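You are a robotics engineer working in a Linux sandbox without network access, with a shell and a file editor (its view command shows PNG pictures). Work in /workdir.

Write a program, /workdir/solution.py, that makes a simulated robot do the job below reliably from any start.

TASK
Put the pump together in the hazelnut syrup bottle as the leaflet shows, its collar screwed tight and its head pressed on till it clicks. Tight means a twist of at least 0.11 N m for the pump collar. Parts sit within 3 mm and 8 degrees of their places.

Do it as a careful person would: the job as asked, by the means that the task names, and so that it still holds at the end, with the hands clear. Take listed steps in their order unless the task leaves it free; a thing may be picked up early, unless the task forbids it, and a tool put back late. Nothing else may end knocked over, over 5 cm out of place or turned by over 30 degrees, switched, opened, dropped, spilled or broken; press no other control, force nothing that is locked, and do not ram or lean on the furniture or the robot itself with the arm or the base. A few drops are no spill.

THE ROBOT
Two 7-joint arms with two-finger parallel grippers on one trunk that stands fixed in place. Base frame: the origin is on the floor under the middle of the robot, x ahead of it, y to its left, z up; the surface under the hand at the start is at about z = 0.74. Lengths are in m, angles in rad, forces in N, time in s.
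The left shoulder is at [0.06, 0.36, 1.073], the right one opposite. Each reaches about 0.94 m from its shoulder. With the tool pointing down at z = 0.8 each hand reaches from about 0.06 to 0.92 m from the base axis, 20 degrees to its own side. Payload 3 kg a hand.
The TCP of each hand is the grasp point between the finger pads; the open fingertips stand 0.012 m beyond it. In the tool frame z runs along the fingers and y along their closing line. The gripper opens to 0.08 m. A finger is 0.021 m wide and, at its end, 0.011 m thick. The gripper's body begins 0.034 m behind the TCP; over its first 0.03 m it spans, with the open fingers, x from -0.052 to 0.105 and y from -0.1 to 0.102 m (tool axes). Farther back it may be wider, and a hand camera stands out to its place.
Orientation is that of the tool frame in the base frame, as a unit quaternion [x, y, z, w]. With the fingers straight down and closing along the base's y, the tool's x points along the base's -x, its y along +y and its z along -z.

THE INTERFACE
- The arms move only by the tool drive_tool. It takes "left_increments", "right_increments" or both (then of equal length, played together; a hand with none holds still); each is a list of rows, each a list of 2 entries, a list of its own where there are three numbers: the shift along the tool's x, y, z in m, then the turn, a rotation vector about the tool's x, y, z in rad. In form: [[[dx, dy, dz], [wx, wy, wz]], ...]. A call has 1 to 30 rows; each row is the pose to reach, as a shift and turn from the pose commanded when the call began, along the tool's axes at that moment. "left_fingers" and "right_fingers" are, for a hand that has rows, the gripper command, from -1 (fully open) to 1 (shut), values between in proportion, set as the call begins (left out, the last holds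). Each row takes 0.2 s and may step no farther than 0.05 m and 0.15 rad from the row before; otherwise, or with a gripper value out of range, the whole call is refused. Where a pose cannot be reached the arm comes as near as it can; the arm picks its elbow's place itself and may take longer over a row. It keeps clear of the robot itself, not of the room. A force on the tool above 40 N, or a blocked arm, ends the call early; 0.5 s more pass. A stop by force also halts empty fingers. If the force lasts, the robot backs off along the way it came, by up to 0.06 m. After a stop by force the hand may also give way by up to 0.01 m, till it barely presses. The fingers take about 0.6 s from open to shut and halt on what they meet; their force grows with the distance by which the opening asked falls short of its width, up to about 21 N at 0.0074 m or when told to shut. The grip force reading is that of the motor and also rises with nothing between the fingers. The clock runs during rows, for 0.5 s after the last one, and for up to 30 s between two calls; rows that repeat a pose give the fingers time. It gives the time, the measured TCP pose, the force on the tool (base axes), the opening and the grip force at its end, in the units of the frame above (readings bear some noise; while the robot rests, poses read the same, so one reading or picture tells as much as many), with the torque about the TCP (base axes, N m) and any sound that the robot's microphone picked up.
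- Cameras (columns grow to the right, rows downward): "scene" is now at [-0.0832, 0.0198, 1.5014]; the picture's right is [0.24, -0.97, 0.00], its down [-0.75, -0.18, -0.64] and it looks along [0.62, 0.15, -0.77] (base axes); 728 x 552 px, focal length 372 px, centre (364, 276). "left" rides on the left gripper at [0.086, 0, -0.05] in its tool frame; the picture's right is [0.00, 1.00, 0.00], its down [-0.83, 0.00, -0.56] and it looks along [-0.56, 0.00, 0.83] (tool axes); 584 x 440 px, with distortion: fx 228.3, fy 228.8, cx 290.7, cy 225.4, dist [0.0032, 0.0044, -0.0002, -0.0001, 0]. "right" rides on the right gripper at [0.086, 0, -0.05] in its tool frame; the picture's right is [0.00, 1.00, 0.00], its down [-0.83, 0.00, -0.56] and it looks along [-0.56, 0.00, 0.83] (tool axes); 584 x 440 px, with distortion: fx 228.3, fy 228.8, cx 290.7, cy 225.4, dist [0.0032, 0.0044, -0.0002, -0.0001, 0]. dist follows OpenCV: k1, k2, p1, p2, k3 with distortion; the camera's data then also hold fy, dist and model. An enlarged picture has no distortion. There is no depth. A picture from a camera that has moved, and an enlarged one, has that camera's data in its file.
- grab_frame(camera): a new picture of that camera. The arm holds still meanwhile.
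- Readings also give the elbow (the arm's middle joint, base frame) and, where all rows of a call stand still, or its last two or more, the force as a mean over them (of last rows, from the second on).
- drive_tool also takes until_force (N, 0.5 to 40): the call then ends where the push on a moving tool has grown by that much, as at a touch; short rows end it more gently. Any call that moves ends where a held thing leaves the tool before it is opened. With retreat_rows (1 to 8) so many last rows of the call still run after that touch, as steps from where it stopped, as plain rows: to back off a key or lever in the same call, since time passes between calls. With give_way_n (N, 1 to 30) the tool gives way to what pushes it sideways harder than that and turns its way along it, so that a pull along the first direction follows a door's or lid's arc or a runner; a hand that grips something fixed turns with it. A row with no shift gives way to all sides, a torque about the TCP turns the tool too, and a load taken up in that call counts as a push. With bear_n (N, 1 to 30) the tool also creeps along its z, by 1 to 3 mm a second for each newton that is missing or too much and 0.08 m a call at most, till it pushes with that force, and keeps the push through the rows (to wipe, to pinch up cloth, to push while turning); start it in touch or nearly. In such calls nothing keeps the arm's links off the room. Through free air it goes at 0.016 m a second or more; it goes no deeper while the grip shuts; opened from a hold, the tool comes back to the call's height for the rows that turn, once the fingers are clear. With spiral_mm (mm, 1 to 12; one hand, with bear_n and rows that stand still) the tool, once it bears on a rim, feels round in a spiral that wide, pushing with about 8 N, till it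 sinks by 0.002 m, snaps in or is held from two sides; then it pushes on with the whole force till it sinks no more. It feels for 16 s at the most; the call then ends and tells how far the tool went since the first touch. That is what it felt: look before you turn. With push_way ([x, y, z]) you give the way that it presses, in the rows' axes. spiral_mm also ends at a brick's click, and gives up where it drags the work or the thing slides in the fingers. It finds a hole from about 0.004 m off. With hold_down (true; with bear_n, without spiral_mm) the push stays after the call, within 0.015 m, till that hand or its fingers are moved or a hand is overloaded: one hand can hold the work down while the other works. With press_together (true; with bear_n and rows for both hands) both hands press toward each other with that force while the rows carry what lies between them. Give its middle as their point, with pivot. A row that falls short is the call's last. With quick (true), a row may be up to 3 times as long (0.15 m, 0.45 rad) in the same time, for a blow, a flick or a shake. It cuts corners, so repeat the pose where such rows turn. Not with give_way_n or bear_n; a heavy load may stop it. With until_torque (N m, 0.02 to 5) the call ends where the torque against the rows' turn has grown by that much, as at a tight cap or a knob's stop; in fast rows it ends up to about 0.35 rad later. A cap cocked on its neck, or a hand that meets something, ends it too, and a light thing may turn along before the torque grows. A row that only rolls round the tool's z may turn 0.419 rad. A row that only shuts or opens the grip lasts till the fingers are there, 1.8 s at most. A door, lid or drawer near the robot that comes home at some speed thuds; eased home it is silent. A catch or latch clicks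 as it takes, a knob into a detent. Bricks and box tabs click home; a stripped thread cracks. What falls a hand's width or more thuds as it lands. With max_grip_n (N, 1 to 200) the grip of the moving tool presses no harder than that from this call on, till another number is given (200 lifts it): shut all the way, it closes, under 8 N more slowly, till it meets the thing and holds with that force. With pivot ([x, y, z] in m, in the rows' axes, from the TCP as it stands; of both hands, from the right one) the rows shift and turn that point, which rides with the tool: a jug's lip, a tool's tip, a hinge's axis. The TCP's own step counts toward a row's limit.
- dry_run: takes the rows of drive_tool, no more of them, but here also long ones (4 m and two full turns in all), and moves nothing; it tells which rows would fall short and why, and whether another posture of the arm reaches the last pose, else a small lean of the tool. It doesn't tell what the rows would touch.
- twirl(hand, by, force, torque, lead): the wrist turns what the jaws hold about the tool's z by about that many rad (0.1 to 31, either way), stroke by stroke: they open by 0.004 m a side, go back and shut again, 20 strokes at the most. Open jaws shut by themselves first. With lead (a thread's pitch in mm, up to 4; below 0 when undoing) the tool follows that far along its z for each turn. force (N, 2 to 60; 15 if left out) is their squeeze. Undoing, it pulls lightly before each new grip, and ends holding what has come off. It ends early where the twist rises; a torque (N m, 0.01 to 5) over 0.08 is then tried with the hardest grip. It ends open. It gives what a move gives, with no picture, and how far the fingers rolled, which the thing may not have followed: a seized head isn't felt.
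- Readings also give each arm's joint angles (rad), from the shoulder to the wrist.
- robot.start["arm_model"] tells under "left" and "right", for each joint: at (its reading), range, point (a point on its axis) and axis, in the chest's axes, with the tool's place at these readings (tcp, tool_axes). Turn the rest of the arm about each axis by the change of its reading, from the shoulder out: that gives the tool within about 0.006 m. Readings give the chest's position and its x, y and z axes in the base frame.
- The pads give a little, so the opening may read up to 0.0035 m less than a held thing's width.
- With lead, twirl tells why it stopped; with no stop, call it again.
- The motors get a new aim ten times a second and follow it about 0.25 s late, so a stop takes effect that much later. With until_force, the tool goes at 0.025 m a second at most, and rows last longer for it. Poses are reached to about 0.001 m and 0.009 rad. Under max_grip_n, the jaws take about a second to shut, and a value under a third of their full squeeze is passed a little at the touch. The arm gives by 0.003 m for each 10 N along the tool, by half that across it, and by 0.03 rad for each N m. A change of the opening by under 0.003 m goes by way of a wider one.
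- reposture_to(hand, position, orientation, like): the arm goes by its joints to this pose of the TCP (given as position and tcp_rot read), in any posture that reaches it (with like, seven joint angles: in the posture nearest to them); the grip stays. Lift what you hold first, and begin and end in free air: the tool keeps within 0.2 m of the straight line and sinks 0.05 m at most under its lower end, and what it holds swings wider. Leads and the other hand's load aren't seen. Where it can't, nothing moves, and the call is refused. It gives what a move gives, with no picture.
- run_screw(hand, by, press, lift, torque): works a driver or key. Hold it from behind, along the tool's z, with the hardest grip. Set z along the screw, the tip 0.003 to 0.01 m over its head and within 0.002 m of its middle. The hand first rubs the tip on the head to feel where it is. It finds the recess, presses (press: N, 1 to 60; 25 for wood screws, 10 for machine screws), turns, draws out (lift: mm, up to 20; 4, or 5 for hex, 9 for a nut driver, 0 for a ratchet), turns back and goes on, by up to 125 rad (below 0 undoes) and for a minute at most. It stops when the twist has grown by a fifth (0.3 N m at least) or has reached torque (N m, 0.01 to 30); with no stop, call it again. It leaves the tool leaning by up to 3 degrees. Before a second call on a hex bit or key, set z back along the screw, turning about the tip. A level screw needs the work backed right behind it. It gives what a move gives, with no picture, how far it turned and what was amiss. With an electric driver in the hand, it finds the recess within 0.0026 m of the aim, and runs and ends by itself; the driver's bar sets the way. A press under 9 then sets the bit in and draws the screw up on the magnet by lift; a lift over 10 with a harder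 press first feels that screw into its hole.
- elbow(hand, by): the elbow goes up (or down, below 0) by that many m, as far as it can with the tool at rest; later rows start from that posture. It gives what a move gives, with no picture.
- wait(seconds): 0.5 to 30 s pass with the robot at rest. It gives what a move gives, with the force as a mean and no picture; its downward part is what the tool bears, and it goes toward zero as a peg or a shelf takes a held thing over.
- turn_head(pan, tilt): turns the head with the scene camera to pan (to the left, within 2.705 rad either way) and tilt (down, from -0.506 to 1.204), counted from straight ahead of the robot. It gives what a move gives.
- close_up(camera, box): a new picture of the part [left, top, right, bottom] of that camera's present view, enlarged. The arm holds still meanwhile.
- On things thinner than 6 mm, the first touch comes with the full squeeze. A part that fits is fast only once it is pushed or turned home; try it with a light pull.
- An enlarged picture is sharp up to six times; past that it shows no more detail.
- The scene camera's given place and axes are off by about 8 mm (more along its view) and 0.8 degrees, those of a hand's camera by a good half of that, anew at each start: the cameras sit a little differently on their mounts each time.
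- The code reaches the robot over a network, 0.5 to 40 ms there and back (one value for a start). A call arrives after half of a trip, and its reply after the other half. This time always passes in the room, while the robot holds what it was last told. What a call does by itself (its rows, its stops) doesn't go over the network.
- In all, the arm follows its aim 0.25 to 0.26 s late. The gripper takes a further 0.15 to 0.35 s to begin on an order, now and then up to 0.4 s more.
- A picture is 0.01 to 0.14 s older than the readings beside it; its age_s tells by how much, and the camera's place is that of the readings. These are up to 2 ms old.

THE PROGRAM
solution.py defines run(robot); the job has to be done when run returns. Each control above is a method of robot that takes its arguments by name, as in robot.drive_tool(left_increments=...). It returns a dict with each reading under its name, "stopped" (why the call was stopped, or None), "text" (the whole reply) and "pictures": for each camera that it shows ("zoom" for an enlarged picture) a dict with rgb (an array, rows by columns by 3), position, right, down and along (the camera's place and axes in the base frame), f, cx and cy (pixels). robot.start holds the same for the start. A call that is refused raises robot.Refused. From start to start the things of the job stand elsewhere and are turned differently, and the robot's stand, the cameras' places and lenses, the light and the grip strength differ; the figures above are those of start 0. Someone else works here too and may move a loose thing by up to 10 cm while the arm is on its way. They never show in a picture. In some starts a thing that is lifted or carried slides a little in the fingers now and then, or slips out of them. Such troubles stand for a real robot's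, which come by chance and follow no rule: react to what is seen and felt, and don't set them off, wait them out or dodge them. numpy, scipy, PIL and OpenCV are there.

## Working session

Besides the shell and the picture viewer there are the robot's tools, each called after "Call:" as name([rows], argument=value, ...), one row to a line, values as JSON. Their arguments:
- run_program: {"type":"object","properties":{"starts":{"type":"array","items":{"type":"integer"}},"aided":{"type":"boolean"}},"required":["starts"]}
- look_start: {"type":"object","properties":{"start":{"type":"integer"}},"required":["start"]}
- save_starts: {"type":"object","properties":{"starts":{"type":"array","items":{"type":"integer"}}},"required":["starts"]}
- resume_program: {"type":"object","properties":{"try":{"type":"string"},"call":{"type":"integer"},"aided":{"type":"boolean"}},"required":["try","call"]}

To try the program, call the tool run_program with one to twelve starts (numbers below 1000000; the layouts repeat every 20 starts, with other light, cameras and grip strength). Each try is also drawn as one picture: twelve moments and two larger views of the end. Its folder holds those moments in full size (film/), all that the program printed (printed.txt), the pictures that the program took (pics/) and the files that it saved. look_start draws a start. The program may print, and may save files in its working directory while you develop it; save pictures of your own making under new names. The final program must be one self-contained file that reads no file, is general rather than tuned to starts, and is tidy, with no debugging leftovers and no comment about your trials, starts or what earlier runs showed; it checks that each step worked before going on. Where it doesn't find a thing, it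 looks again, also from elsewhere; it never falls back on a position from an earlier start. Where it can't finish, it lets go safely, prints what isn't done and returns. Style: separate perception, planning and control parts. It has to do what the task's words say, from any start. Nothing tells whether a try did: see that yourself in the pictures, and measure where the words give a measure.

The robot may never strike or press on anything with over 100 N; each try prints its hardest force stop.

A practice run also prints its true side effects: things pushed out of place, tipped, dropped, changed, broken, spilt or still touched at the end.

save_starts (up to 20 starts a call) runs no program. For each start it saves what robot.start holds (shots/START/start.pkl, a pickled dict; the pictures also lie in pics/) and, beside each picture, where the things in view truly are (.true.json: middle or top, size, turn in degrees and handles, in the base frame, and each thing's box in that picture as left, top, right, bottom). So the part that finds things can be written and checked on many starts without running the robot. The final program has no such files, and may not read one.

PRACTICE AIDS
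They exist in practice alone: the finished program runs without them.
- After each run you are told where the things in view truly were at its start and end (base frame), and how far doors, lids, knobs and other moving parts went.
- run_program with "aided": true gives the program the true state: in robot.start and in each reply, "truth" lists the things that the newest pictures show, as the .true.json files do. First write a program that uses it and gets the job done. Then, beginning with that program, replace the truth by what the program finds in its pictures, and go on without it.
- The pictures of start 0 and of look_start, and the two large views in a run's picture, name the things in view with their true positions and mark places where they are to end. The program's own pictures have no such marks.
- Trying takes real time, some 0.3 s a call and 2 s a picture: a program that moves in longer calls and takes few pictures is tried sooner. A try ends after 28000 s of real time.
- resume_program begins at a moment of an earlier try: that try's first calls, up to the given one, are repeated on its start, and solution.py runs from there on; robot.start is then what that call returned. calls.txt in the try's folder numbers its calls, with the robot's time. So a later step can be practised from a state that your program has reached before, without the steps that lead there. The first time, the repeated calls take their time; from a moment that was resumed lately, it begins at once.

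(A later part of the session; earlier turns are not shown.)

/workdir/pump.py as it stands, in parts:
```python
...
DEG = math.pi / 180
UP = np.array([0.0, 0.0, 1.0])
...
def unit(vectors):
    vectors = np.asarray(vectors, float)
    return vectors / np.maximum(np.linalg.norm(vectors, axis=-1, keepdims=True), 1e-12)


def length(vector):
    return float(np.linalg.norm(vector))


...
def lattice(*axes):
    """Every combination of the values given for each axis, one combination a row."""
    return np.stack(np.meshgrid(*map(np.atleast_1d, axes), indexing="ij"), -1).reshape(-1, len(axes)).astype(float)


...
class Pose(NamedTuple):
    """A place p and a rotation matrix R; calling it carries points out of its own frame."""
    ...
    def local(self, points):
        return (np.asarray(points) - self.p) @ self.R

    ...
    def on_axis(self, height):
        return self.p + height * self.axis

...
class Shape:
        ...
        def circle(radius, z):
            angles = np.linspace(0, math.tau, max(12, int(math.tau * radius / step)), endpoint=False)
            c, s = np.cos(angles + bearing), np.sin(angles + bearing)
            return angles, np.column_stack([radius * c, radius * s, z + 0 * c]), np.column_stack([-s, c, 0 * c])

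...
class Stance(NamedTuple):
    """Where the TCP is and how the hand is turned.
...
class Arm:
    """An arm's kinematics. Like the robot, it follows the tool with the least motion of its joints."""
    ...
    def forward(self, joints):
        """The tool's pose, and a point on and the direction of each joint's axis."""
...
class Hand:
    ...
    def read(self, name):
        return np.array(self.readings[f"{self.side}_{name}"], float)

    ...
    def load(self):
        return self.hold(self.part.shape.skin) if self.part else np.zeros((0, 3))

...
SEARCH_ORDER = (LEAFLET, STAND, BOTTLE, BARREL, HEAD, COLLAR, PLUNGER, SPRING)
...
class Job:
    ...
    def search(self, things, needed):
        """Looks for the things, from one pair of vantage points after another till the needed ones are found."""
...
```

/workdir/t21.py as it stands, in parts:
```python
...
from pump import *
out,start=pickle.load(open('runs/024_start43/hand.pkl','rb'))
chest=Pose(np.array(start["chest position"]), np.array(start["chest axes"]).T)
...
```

View /workdir/pics/m.png

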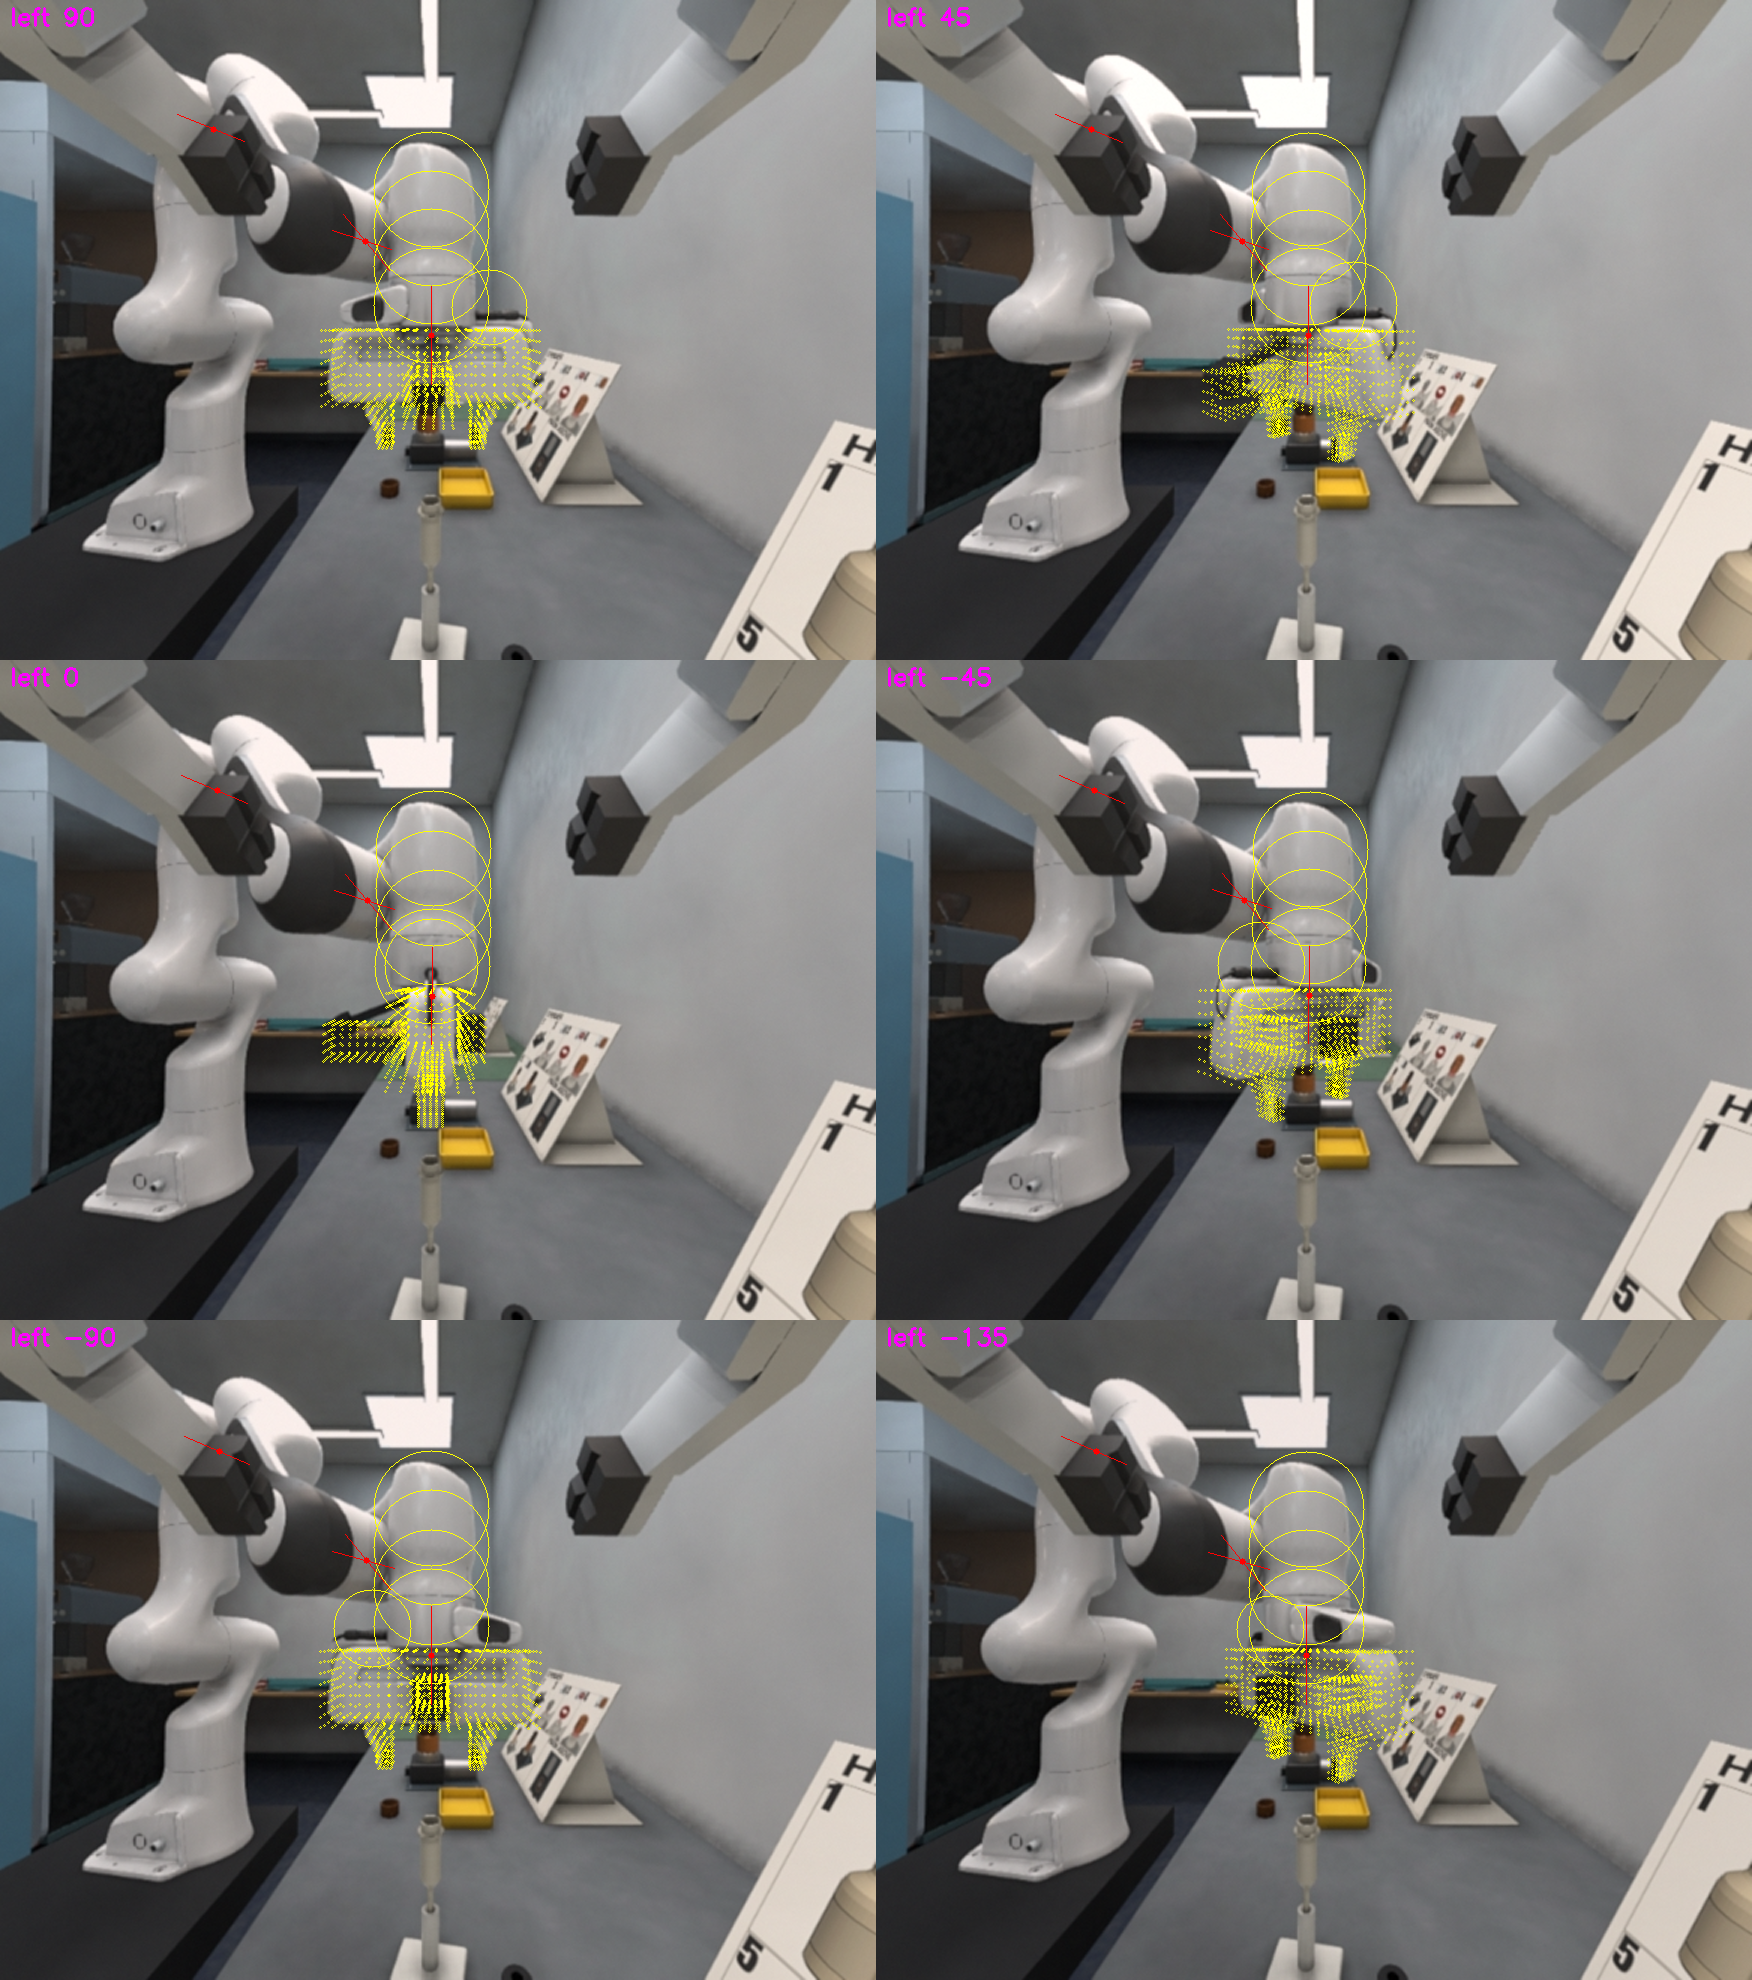

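```bash
cd /workdir && cat > t22.py <<'E'
import pickle,sys
from pump import *
out,start=pickle.load(open('runs/024_start43/hand.pkl','rb'))
rows=[]
for S in ('left','right'):
  ims=[]
  for side,yaw,tool,joints,rgb,cam,focal,centre,sc in out:
    if side!=S or yaw not in (90,45,0,-45): continue
    tool=Pose(*tool);cam=Pose(*cam)
    # rectify on the vertical plane through the tool axis facing the camera
    n=unit((cam.p-tool.p)*[1,1,0]); u=np.cross(UP,n)
    g=lattice(np.arange(0.30,-0.03,-0.0005),np.arange(-0.13,0.13,0.0005))
    P=tool.p+g[:,:1]*UP+g[:,1:]*u
    l=cam.local(P); px=centre+focal*l[:,:2]/l[:,2:]
    im=cv2.remap(rgb,px.reshape(660,520,2).astype(np.float32),None,cv2.INTER_CUBIC)
    for z in range(0,300,20): cv2.line(im,(0,600-2*z),(520,600-2*z),(255,255,0),1) if z%100==0 else cv2.line(im,(250,600-2*z),(270,600-2*z),(255,255,0),1)
    for x in range(-120,121,20): cv2.line(im,(260+2*x,390),(260+2*x,410),(255,255,0),1)
    cv2.putText(im,'%s %d u=%s n=%s d=%.2f'%(side,yaw,(u@tool.R)[:2].round(1),(n@tool.R)[:2].round(1),(cam.p-tool.p)@n),(5,20),0,0.55,(255,0,255),2)
    ims.append(im)
  rows.append(np.hstack(ims))
cv2.imwrite('pics/m.png',np.vstack(rows)[...,::-1])
E
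python3 t22.py
```

```text
(no output)
```

View /workdir/pics/m.png

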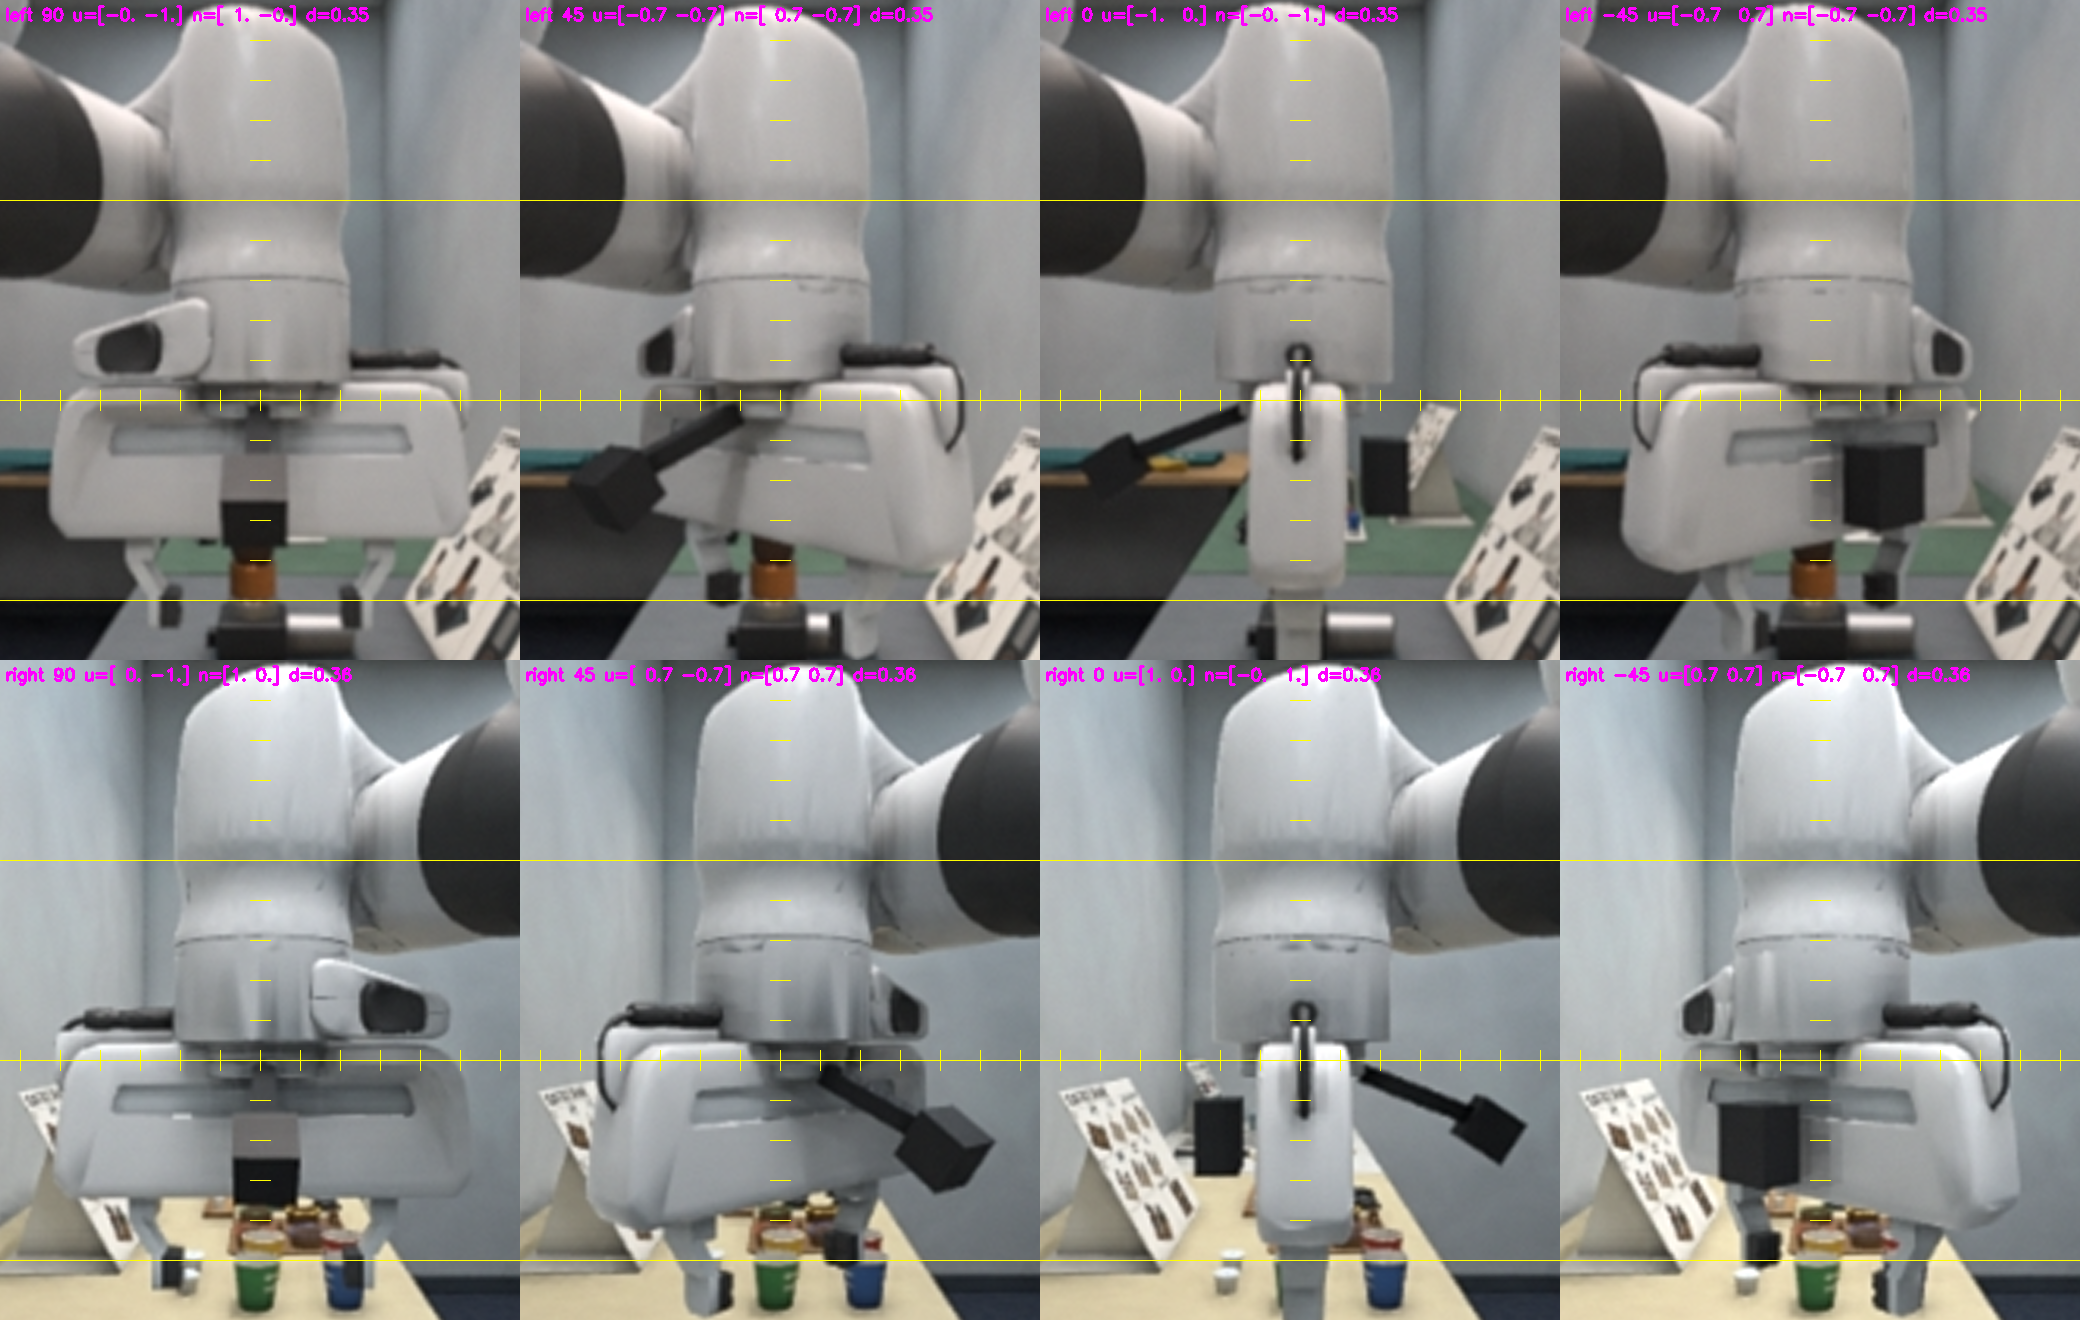

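```bash
cd /workdir && ls runs | tail -30; for s in 45 42 54 49; do echo == $s; grep -n -E "stopped|choose_grasp|->|<state" runs/023_start$s/printed.txt | grep -v "amount asked" | head -24; done; sed -n 1,5p runs/023_start45/calls.txt | cut -c1-300
```

```text
017_start37
017_start38
017_start39
018_start23
018_start24
019_start23
019_start24
019_start26
019_start28
020_start28
021_start28
022_start43
022_start44
022_start46
022_start48
022_start50
022_start51
023_start40
023_start41
023_start42
023_start45
023_start49
023_start52
023_start53
023_start54
023_start55
023_start56
023_start58
023_start59
024_start43
== 45
11:  <state 44>
12:  [44 t=18 real=211] choose_grasp ['barrel']
13:     -> left p [591.37 215.6  902.66] yaw 0 lean 0 open 37
19:      [79] stopped: stopped in row 8 (left hand): the force on the tool changed by as much as was asked; the c
25:  <state 87>
26:  [87 t=99 real=311] choose_grasp ['spring']
27:     -> left p [660.73  42.37 773.33] yaw 0 lean 0 open 31
40:  <state 126>
41:  [126 t=148 real=402] choose_grasp ['plunger']
42:     -> left p [442.7  -30.81 786.81] yaw 0 lean 0 open 26
49:      [158] stopped: stopped in row 9 (left hand): the force on the tool changed by as much as was asked; the c
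55:  <state 166>
56:  [166 t=189 real=470] choose_grasp ['collar']
57:     -> left p [462.75 208.96 772.62] yaw -45 lean 0 open 45
60:      [181] stopped: stopped in row 2 (left hand): the force on the tool changed by as much as was asked; the c
61:Could not put on the collar yet: the left hand was stopped: stopped in row 2 (left hand): the force on the tool changed by as much as was asked; the commanded pose now lies on the row's line, as far along as the tool got
62:  <state 181>
68:  <state 193>
69:  [193 t=223 real=529] choose_grasp ['collar']
70:     -> left p [462.51 208.06 772.8 ] yaw -105 lean 0 open 45
73:      [209] stopped: stopped in row 3 (left hand): the force on the tool changed by as much as was asked; the c
74:Could not put on the collar yet: the left hand was stopped: stopped in row 3 (left hand): the force on the tool changed by as much as was asked; the commanded pose now lies on the row's line, as far along as the tool got
75:  <state 209>
81:  <state 221>
== 42
10:  <state 39>
11:  [39 t=17 real=147] choose_grasp ['barrel']
12:     -> left p [642.86 204.72 902.49] yaw 0 lean 0 open 37
18:      [77] stopped: stopped in row 8 (left hand): the force on the tool changed by as much as was asked; the c
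24:  <state 85>
25:  [85 t=97 real=259] choose_grasp ['spring']
26:     -> left p [529.7  186.39 773.34] yaw 0 lean 0 open 31
38:  <state 124>
39:  [124 t=149 real=363] choose_grasp ['plunger']
40:     -> left p [688.54 269.19 786.85] yaw 0 lean 0 open 26
49:      [159] stopped: stopped in row 9 (left hand): the force on the tool changed by as much as was asked; the c
55:  <state 167>
56:  [167 t=201 real=444] choose_grasp ['collar']
57:     -> right p [566.8  -98.68 772.72] yaw -45 lean 0 open 45
60:      [181] stopped: stopped in row 2 (right hand): the force on the tool changed by as much as was asked; the 
61:Could not put on the collar yet: the right hand was stopped: stopped in row 2 (right hand): the force on the tool changed by as much as was asked; the commanded pose now lies on the row's line, as far along as the tool got
62:  <state 181>
70:  <state 198>
71:  [198 t=243 real=518] choose_grasp ['collar']
72:     -> right p [531.97 -53.79 772.63] yaw -15 lean 0 open 45
79:      [231] stopped: stopped in row 3 (right hand): the force on the tool changed by as much as was asked; the 
85:  <state 239>
119:  <state 311>
120:  [311 t=427 real=870] choose_grasp ['head']
== 54
16:  <state 57>
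17:  [57 t=17 real=332] choose_grasp ['barrel']
18:     -> right p [551.13 -42.17 902.74] yaw 0 lean 0 open 37
24:      [92] stopped: stopped in row 8 (right hand): the force on the tool changed by as much as was asked; the 
30:  <state 100>
31:  [100 t=132 real=425] choose_grasp ['spring']
32:     -> right p [ 481.3  -130.36  773.32] yaw 30 lean 0 open 31
36:      [116] stopped: stopped in row 2 (right hand): the force on the tool changed by as much as was asked; the 
37:Could not put in the spring yet: the right hand was stopped: stopped in row 2 (right hand): the force on the tool changed by as much as was asked; the commanded pose now lies on the row's line, as far along as the tool got
38:  <state 116>
46:  <state 130>
47:  [130 t=165 real=489] choose_grasp ['spring']
48:     -> right p [ 483.13 -129.34  773.37] yaw 30 lean 0 open 31
52:      [146] stopped: stopped in row 2 (right hand): the force on the tool changed by as much as was asked; the 
53:Could not put in the spring yet: the right hand was stopped: stopped in row 2 (right hand): the force on the tool changed by as much as was asked; the commanded pose now lies on the row's line, as far along as the tool got
54:  <state 146>
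62:  <state 160>
63:  [160 t=203 real=551] choose_grasp ['spring']
64:     -> right p [ 483.16 -129.47  773.38] yaw 30 lean 0 open 31
68:      [174] stopped: stopped in row 2 (right hand): the force on the tool changed by as much as was asked; the 
69:Could not put in the spring yet: the right hand was stopped: stopped in row 2 (right hand): the force on the tool changed by as much as was asked; the commanded pose now lies on the row's line, as far along as the tool got
70:  <state 174>
78:  <state 188>
79:  [188 t=239 real=610] choose_grasp ['spring']
== 49
12:  <state 49>
13:  [49 t=17 real=280] choose_grasp ['barrel']
14:     -> left p [589.38 126.19 902.66] yaw 0 lean 0 open 37
20:      [84] stopped: stopped in row 9 (left hand): the force on the tool changed by as much as was asked; the c
26:  <state 92>
27:  [92 t=109 real=376] choose_grasp ['spring']
28:     -> left p [669.96  33.95 753.59] yaw 7 lean 0 open 31
43:  <state 132>
44:  [132 t=171 real=483] choose_grasp ['plunger']
45:     -> left p [671.25 189.79 786.84] yaw 0 lean 0 open 26
52:      [161] stopped: stopped in row 9 (left hand): the force on the tool changed by as much as was asked; the c
58:  <state 169>
59:  [169 t=213 real=547] choose_grasp ['collar']
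60:     -> left p [537.97 255.29 772.79] yaw 0 lean 0 open 45
67:      [204] stopped: stopped in row 3 (left hand): the force on the tool changed by as much as was asked; the c
73:  <state 212>
108:  <state 290>
109:  [290 t=388 real=923] choose_grasp ['head']
110:     -> left p [ 648.76 -104.8   766.59] yaw 45 lean 0 open 33
114:  <state 306>
119:  <state 317>
120:  [317 t=429 real=982] choose_grasp ['head']
121:     -> left p [ 652.01 -104.46  766.6 ] yaw 30 lean 0 open 33
124:      [332] stopped: stopped in row 6 (left hand): the arm was blocked (forearm on something outside); the comm
1 2.0 s drive_tool
2 5.7 s drive_tool
3 7.0 s drive_tool
4 7.7 s drive_tool
5 7.7 s close_up
```

```bash
cd /workdir && cat > t23.py <<'E'
import pickle,sys,re
from pump import *
np.set_printoptions(precision=3,suppress=True,linewidth=200)
TH={t.name:t for t in SEARCH_ORDER}
def states(run):
    S=[]
    with open('runs/%s/states.pkl'%run,'rb') as f:
        while True:
            try: S.append(pickle.load(f))
            except EOFError: return S
if __name__=='__main__':
  for s in (45,42,54,49):
    run='023_start%d'%s; txt=open('runs/%s/printed.txt'%run).read()
    stops={int(a):b for a,b in re.findall(r'\[(\d+)\] stopped: (.*)\nCould',txt)}
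    for n,st in states(run):
        if n not in stops: continue
        side=st['worker']; r=st['readings']; chest=Pose(np.array(r["chest position"]), np.array(r["chest axes"]).T)
        arm=Arm(st['start']['arm_model'][side],chest); j=np.array(r[side+'_joint angles']); tool,pts,ax=arm.forward(j)
        sign=1 if side=='left' else -1
        top=st['fitted'][-1]; P=Pose(*st['poses'][top]); tip=P.on_axis(TH[top].shape.height)
        inner=-sign*ax[5]; back=unit(pts[3]-pts[5]); 
        F=Pose(pts[5],np.column_stack([unit(np.cross(inner,-tool.axis))*-sign,inner,-tool.axis]))
        print(s,n,side,stops[n][25:65],top,'tool',tool.local(tip),'wrist(back,inner,up)',F.local(tip),'F',r[side+'_ft_force'],'tq',r[side+'_ft_torque'], 'back',back@F.R)
E
python3 t23.py
```

```text
45 181 left nd): the force on the tool changed by as plunger tool [-0.077 -0.042 -0.138] wrist(back,inner,up) [ 0.147  0.064 -0.069] F [-0.5, 0.1, -0.9] tq [0.01, 0.02, -0.02] back [-0.444  0.029  0.895]
45 209 left nd): the force on the tool changed by as plunger tool [-0.077  0.044 -0.151] wrist(back,inner,up) [ 0.138  0.073 -0.056] F [-0.6, -0.8, 0.0] tq [0.01, 0.03, 0.0] back [-0.414 -0.004  0.91 ]
45 237 left nd): the force on the tool changed by as plunger tool [-0.076 -0.043 -0.139] wrist(back,inner,up) [ 0.146  0.065 -0.068] F [-0.2, 0.3, 0.4] tq [-0.01, -0.01, -0.02] back [-0.45   0.029  0.892]
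45 265 left nd): the force on the tool changed by as plunger tool [-0.076  0.046 -0.15 ] wrist(back,inner,up) [ 0.14   0.072 -0.057] F [0.1, 0.1, -0.2] tq [0.04, 0.03, 0.01] back [-0.412 -0.005  0.911]
45 293 left nd): the force on the tool changed by as plunger tool [-0.075 -0.044 -0.146] wrist(back,inner,up) [ 0.145  0.065 -0.061] F [0.2, -0.2, 1.1] tq [0.01, 0.06, 0.01] back [-0.433  0.031  0.901]
45 438 left nd): the arm was blocked (forearm on som collar tool [-0.028 -0.161 -0.12 ] wrist(back,inner,up) [-0.005  0.134 -0.087] F [0.3, -0.8, -1.0] tq [0.0, -0.02, 0.0] back [-0.904  0.164  0.394]
45 462 left nd): the arm was blocked (forearm on som collar tool [-0.03 -0.16 -0.12] wrist(back,inner,up) [-0.004  0.134 -0.087] F [0.6, -0.4, 0.0] tq [-0.01, 0.0, 0.01] back [-0.904  0.164  0.394]
45 486 left nd): the arm was blocked (forearm on som collar tool [-0.026 -0.156 -0.132] wrist(back,inner,up) [-0.001  0.13  -0.075] F [-0.1, -0.9, -0.2] tq [0.01, -0.03, 0.02] back [-0.892  0.165  0.421]
45 510 left nd): the arm was blocked (forearm on som collar tool [-0.027 -0.156 -0.131] wrist(back,inner,up) [-0.001  0.131 -0.076] F [0.7, -0.7, -0.4] tq [0.01, 0.02, 0.05] back [-0.892  0.165  0.421]
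45 534 left nd): the arm was blocked (forearm on som collar tool [-0.034 -0.158 -0.119] wrist(back,inner,up) [ 0.     0.135 -0.088] F [-0.7, -0.5, 0.7] tq [-0.04, 0.02, 0.03] back [-0.9    0.164  0.403]
45 558 left nd): the arm was blocked (forearm on som collar tool [-0.026 -0.156 -0.132] wrist(back,inner,up) [-0.002  0.13  -0.075] F [-0.6, -1.3, 0.9] tq [0.04, 0.02, 0.03] back [-0.895  0.165  0.415]
42 181 right and): the force on the tool changed by a plunger tool [-0.069 -0.051 -0.132] wrist(back,inner,up) [ 0.049 -0.077 -0.075] F [-0.2, 0.5, 0.7] tq [-0.01, 0.02, 0.0] back [-0.649  0.042  0.76 ]
54 116 right and): the force on the tool changed by a barrel tool [ 0.069 -0.062 -0.097] wrist(back,inner,up) [ 0.007 -0.044 -0.11 ] F [0.4, 0.9, 0.2] tq [-0.05, 0.04, 0.04] back [-0.537  0.074  0.84 ]
54 146 right and): the force on the tool changed by a barrel tool [ 0.069 -0.062 -0.097] wrist(back,inner,up) [ 0.006 -0.044 -0.11 ] F [0.1, 0.1, 0.0] tq [0.0, 0.02, -0.03] back [-0.545  0.075  0.835]
54 174 right and): the force on the tool changed by a barrel tool [ 0.069 -0.062 -0.098] wrist(back,inner,up) [ 0.007 -0.044 -0.109] F [1.0, 0.7, 0.9] tq [-0.01, 0.01, 0.01] back [-0.54   0.077  0.838]
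54 203 right and): the force on the tool changed by a barrel tool [ 0.067 -0.063 -0.097] wrist(back,inner,up) [ 0.007 -0.044 -0.11 ] F [0.2, -0.1, 0.1] tq [-0.04, -0.01, 0.02] back [-0.534  0.078  0.842]
54 234 right and): the force on the tool changed by a barrel tool [ 0.068 -0.062 -0.098] wrist(back,inner,up) [ 0.008 -0.044 -0.109] F [0.5, 0.5, -0.2] tq [-0.1, 0.03, 0.07] back [-0.54   0.077  0.838]
54 262 right and): the force on the tool changed by a barrel tool [ 0.068 -0.061 -0.101] wrist(back,inner,up) [ 0.007 -0.042 -0.106] F [-0.2, 0.0, -0.3] tq [0.0, -0.04, 0.03] back [-0.532  0.079  0.843]
```

```bash
cd /workdir && cat > solution.py <<'E'
import numpy as np
from scipy.spatial.transform import Rotation
np.set_printoptions(precision=3,suppress=True)
def run(robot):
    s=robot.start
    side='left' if s['left_position'][2]<s['right_position'][2] else 'right'
    for k in range(16):
        r=robot.drive_tool(**{side+'_increments':[[[0,0,0.002],[0,0,0]]]*3})
        R=Rotation.from_quat(r[side+'_tcp_rot']).as_matrix(); F=np.array(r[side+'_ft_force'])@R; T=np.array(r[side+'_ft_torque'])@R
        print(r[side+'_position'],'F',F,'T',T,r['stopped'])
        if np.linalg.norm(F)>9: break
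    sc=robot.grab_frame(camera='scene')['pictures']['scene']
    d=np.array(r[side+'_position'])+[0,0,0.04]-sc['position']; u=sc['cx']+sc['f']*(d@sc['right'])/(d@sc['along']); v=sc['cy']+sc['f']*(d@sc['down'])/(d@sc['along'])
    robot.close_up(camera='scene',box=[int(u-90),int(v-68),int(u+90),int(v+68)])
    robot.grab_frame(camera=side)
    robot.grab_frame(camera='left' if side=='right' else 'right')
E
```

```text
(no output)
```

Call:
resume_program(try="023_start54", call=115, aided=true)

```text
start 54: the program ran to its end; ended at 170 s after 20 calls; force stops 0; side effects: pump bottle is still touched; picture: runs/025_start54/film.png
truly, at the start (base frame, m): hazelnut syrup bottle middle [0.456, -0.218, 0.812], turned -93.0 degrees; pump barrel middle [0.552, -0.042, 0.825], turned -93.0 degrees; pump spring middle [0.482, -0.13, 0.758], turned -92.0 degrees; pump plunger middle [0.447, -0.15, 0.767], turned 9.0 degrees; pump collar middle [0.648, -0.181, 0.756], turned -6.0 degrees; pump head middle [0.486, 0.082, 0.753], turned -63.0 degrees; drying stand middle [0.548, -0.12, 0.773], turned -93.0 degrees; green espresso cup middle [0.555, -0.735, 0.771], turned -110.0 degrees; blue espresso cup middle [0.44, -0.74, 0.771], turned -85.0 degrees
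truly, at the end (base frame, m): hazelnut syrup bottle middle [0.447, -0.225, 0.812], turned -91.0 degrees; pump barrel middle [0.447, -0.224, 0.824], turned -91.0 degrees; pump spring middle [0.482, -0.13, 0.758], turned -92.0 degrees; pump plunger middle [0.447, -0.15, 0.767], turned 9.0 degrees; pump collar middle [0.648, -0.181, 0.756], turned -6.0 degrees; pump head middle [0.486, 0.082, 0.753], turned -63.0 degrees; drying stand middle [0.548, -0.12, 0.773], turned -93.0 degrees; bean funnel middle [0.53, 0.58, 0.873], turned -90.0 degrees; pump leaflet middle [0.853, -0.182, 0.873], turned -93.0 degrees; worn burr middle [0.46, 0.41, 0.752], turned -70.0 degrees
[0.4831, -0.1299, 0.8011] F [-0.111 -0.411 -0.399] T [ 0.018  0.068 -0.05 ] None
[0.4838, -0.1295, 0.7992] F [-1.878 -0.747 -0.902] T [ 0.073  0.134 -0.101] None
[0.4835, -0.1294, 0.7988] F [-2.03  -0.876 -3.606] T [ 0.176  0.274 -0.141] None
[0.4839, -0.1288, 0.7969] F [-2.994  0.004 -6.129] T [ 0.269  0.315 -0.181] None
[0.4841, -0.1288, 0.7961] F [-3.027 -1.127 -6.921] T [ 0.425  0.522 -0.154] None
[0.4835, -0.129, 0.7929] F [-2.189  0.592 -5.031] T [ 0.348  0.396 -0.192] None
[0.4834, -0.1288, 0.7895] F [-1.482  0.165 -1.508] T [ 0.133  0.169 -0.071] None
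[0.4835, -0.1294, 0.7873] F [-1.505  0.613 -1.913] T [ 0.074  0.112 -0.05 ] None
[0.4838, -0.1292, 0.786] F [-2.245 -0.506 -1.71 ] T [ 0.115  0.181 -0.091] None
[0.4832, -0.1289, 0.7839] F [-2.492 -0.077 -2.314] T [ 0.193  0.226 -0.12 ] None
[0.4833, -0.129, 0.7808] F [-1.015 -0.242 -0.302] T [ 0.017  0.09  -0.03 ] None
[0.4832, -0.1288, 0.7793] F [-1.918  0.726 -1.416] T [ 0.098  0.171 -0.081] None
[0.4832, -0.1298, 0.7776] F [-0.986  0.111 -1.207] T [ 0.101  0.185 -0.061] None
[0.4837, -0.1296, 0.7756] F [-1.181  0.449 -2.21 ] T [ 0.125  0.222 -0.071] None
[0.4837, -0.1297, 0.7738] F [-2.069  0.388 -3.015] T [ 0.099  0.207 -0.071] None
[0.4838, -0.129, 0.7714] F [-1.     0.331 -1.606] T [ 0.12   0.172 -0.071] None
```

```bash
cd /workdir && cat > t24.py <<'E'
import glob,re
from pump import *
im=np.full((800,800,3),255,np.uint8); k=2400
P=lambda x,y:(int(400+x*k),int(400-y*k))
for d in sorted(glob.glob('runs/0*')):
    try: L=open(d+'/printed.txt').read().split('\n')
    except: continue
    b=None
    for i,l in enumerate(L):
        m=re.search(r'bottle.*true \[(.*?)\]',l)
        if m: b=np.array([float(x) for x in m.group(1).split(',')])
        m=re.search(r'-> (\w+) p \[(.*?)\] yaw (\S+) lean (\S+)',l)
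        if m and b is not None:
            p=np.array([float(x) for x in m.group(2).split()])/1000; yaw,lean=float(m.group(3)),float(m.group(4))
            if p[2]>0.8: continue
            nxt=next((x for x in L[i+1:] if 'Could not' in x or 'insert' in x),'')
            ok='insert' in nxt; hit='was stopped' in nxt
            t=Stance(p,yaw*DEG,lean*DEG).tool; q=t.local(np.r_[b[:2],0.83])
            if length(q[:2])<0.16:
                print(d,m.group(1),q.round(3),yaw,lean,'ok' if ok else 'HIT' if hit else '-')
                if lean==0 and (ok or hit): cv2.circle(im,P(*q[:2]),int(0.0295*k),(0,160,0) if ok else (0,0,255),1)
cv2.rectangle(im,P(-0.052,-0.102),P(0.052,0.102),(0,0,0)); cv2.rectangle(im,P(0.052,-0.018),P(0.105,0.018),(0,0,0))
cv2.imwrite('pics/m.png',im)
E
python3 t24.py | awk '{$1=substr($1,6)}1' | sort -u -k3,6 | head -70
```

```text
023_start54 right [ 0.066 -0.063 -0.057] 30.0 0.0 HIT
023_start54 right [ 0.068 -0.063 -0.057] 30.0 0.0 HIT
023_start54 right [ 0.069 -0.063 -0.057] 30.0 0.0 HIT
023_start54 right [ 0.072 -0.063 -0.057] 30.0 0.0 HIT
022_start51 right [ 0.08 -0.076 -0.057] -15.0 0.0 ok
023_start56 right [ 0.083 -0.067 -0.043] 15.0 0.0 ok
019_start23 left [ 0.083 -0.078 -0.068] 33.0 0.0 ok
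023_start40 left [ 0.084 -0.106 -0.057] 0.0 0.0 ok
022_start50 left [ 0.085 -0.077 -0.068] 20.0 0.0 ok
019_start26 right [ 0.085 0.071 -0.043] 0.0 0.0 ok
022_start50 right [ 0.086 -0.062 -0.033] 60.0 -15.0 ok
023_start49 left [ 0.097 0.08 -0.063] 45.0 0.0 -
023_start49 left [ 0.116 0.053 -0.063] 30.0 0.0 -
023_start49 left [ 0.116 0.054 -0.063] 30.0 0.0 -
023_start49 left [ 0.117 0.053 -0.063] 30.0 0.0 -
023_start49 left [ 0.117 0.053 -0.064] 30.0 0.0 -
023_start59 right [ 0.147 -0.043 -0.057] 0.0 0.0 ok
023_start45 left [-0.046 -0.153 -0.102] -102.0 -30.0 HIT
023_start45 left [-0.047 -0.151 -0.103] -103.0 -30.0 HIT
023_start45 left [-0.047 -0.152 -0.103] -103.0 -30.0 HIT
023_start45 left [-0.048 -0.152 -0.103] -103.0 -30.0 HIT
023_start45 left [-0.05 -0.151 -0.104] -104.0 -30.0 HIT
023_start56 right [-0.065 -0.124 -0.057] -15.0 0.0 ok
023_start40 left [-0.069 -0.047 -0.024] -120.0 15.0 ok
023_start42 right [-0.07 -0.051 -0.057] -45.0 0.0 HIT
023_start45 left [-0.074 0.045 -0.057] -105.0 0.0 HIT
023_start45 left [-0.076 0.047 -0.057] -105.0 0.0 HIT
023_start45 left [-0.077 -0.042 -0.057] -45.0 0.0 HIT
023_start45 left [-0.078 -0.043 -0.057] -45.0 0.0 HIT
023_start45 left [-0.079 -0.043 -0.057] -45.0 0.0 HIT
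023_start42 right [-0.08 -0.113 -0.057] -15.0 0.0 ok
022_start43 right [-0.082 0.097 -0.068] 201.0 0.0 ok
023_start45 left [-0.083 -0.042 -0.057] -45.0 0.0 ok
023_start40 left [-0.083 -0.08 -0.057] -45.0 0.0 -
022_start48 left [-0.083 -0.126 -0.043] 0.0 0.0 ok
023_start55 right [-0.085 -0.079 -0.057] 15.0 0.0 ok
018_start24 right [-0.103 -0.058 -0.084] 0.0 -15.0 ok
023_start58 right [-0.103 0.076 -0.057] -30.0 0.0 ok
022_start46 left [-0.14 0.035 -0.106] -68.0 -15.0 ok
019_start26 left [-0.15 0.036 -0.109] -69.0 -15.0 ok
018_start23 right [-0.154 -0.001 -0.084] 0.0 -15.0 ok
019_start23 right [-0.155 -0.001 -0.084] 0.0 -15.0 ok
```

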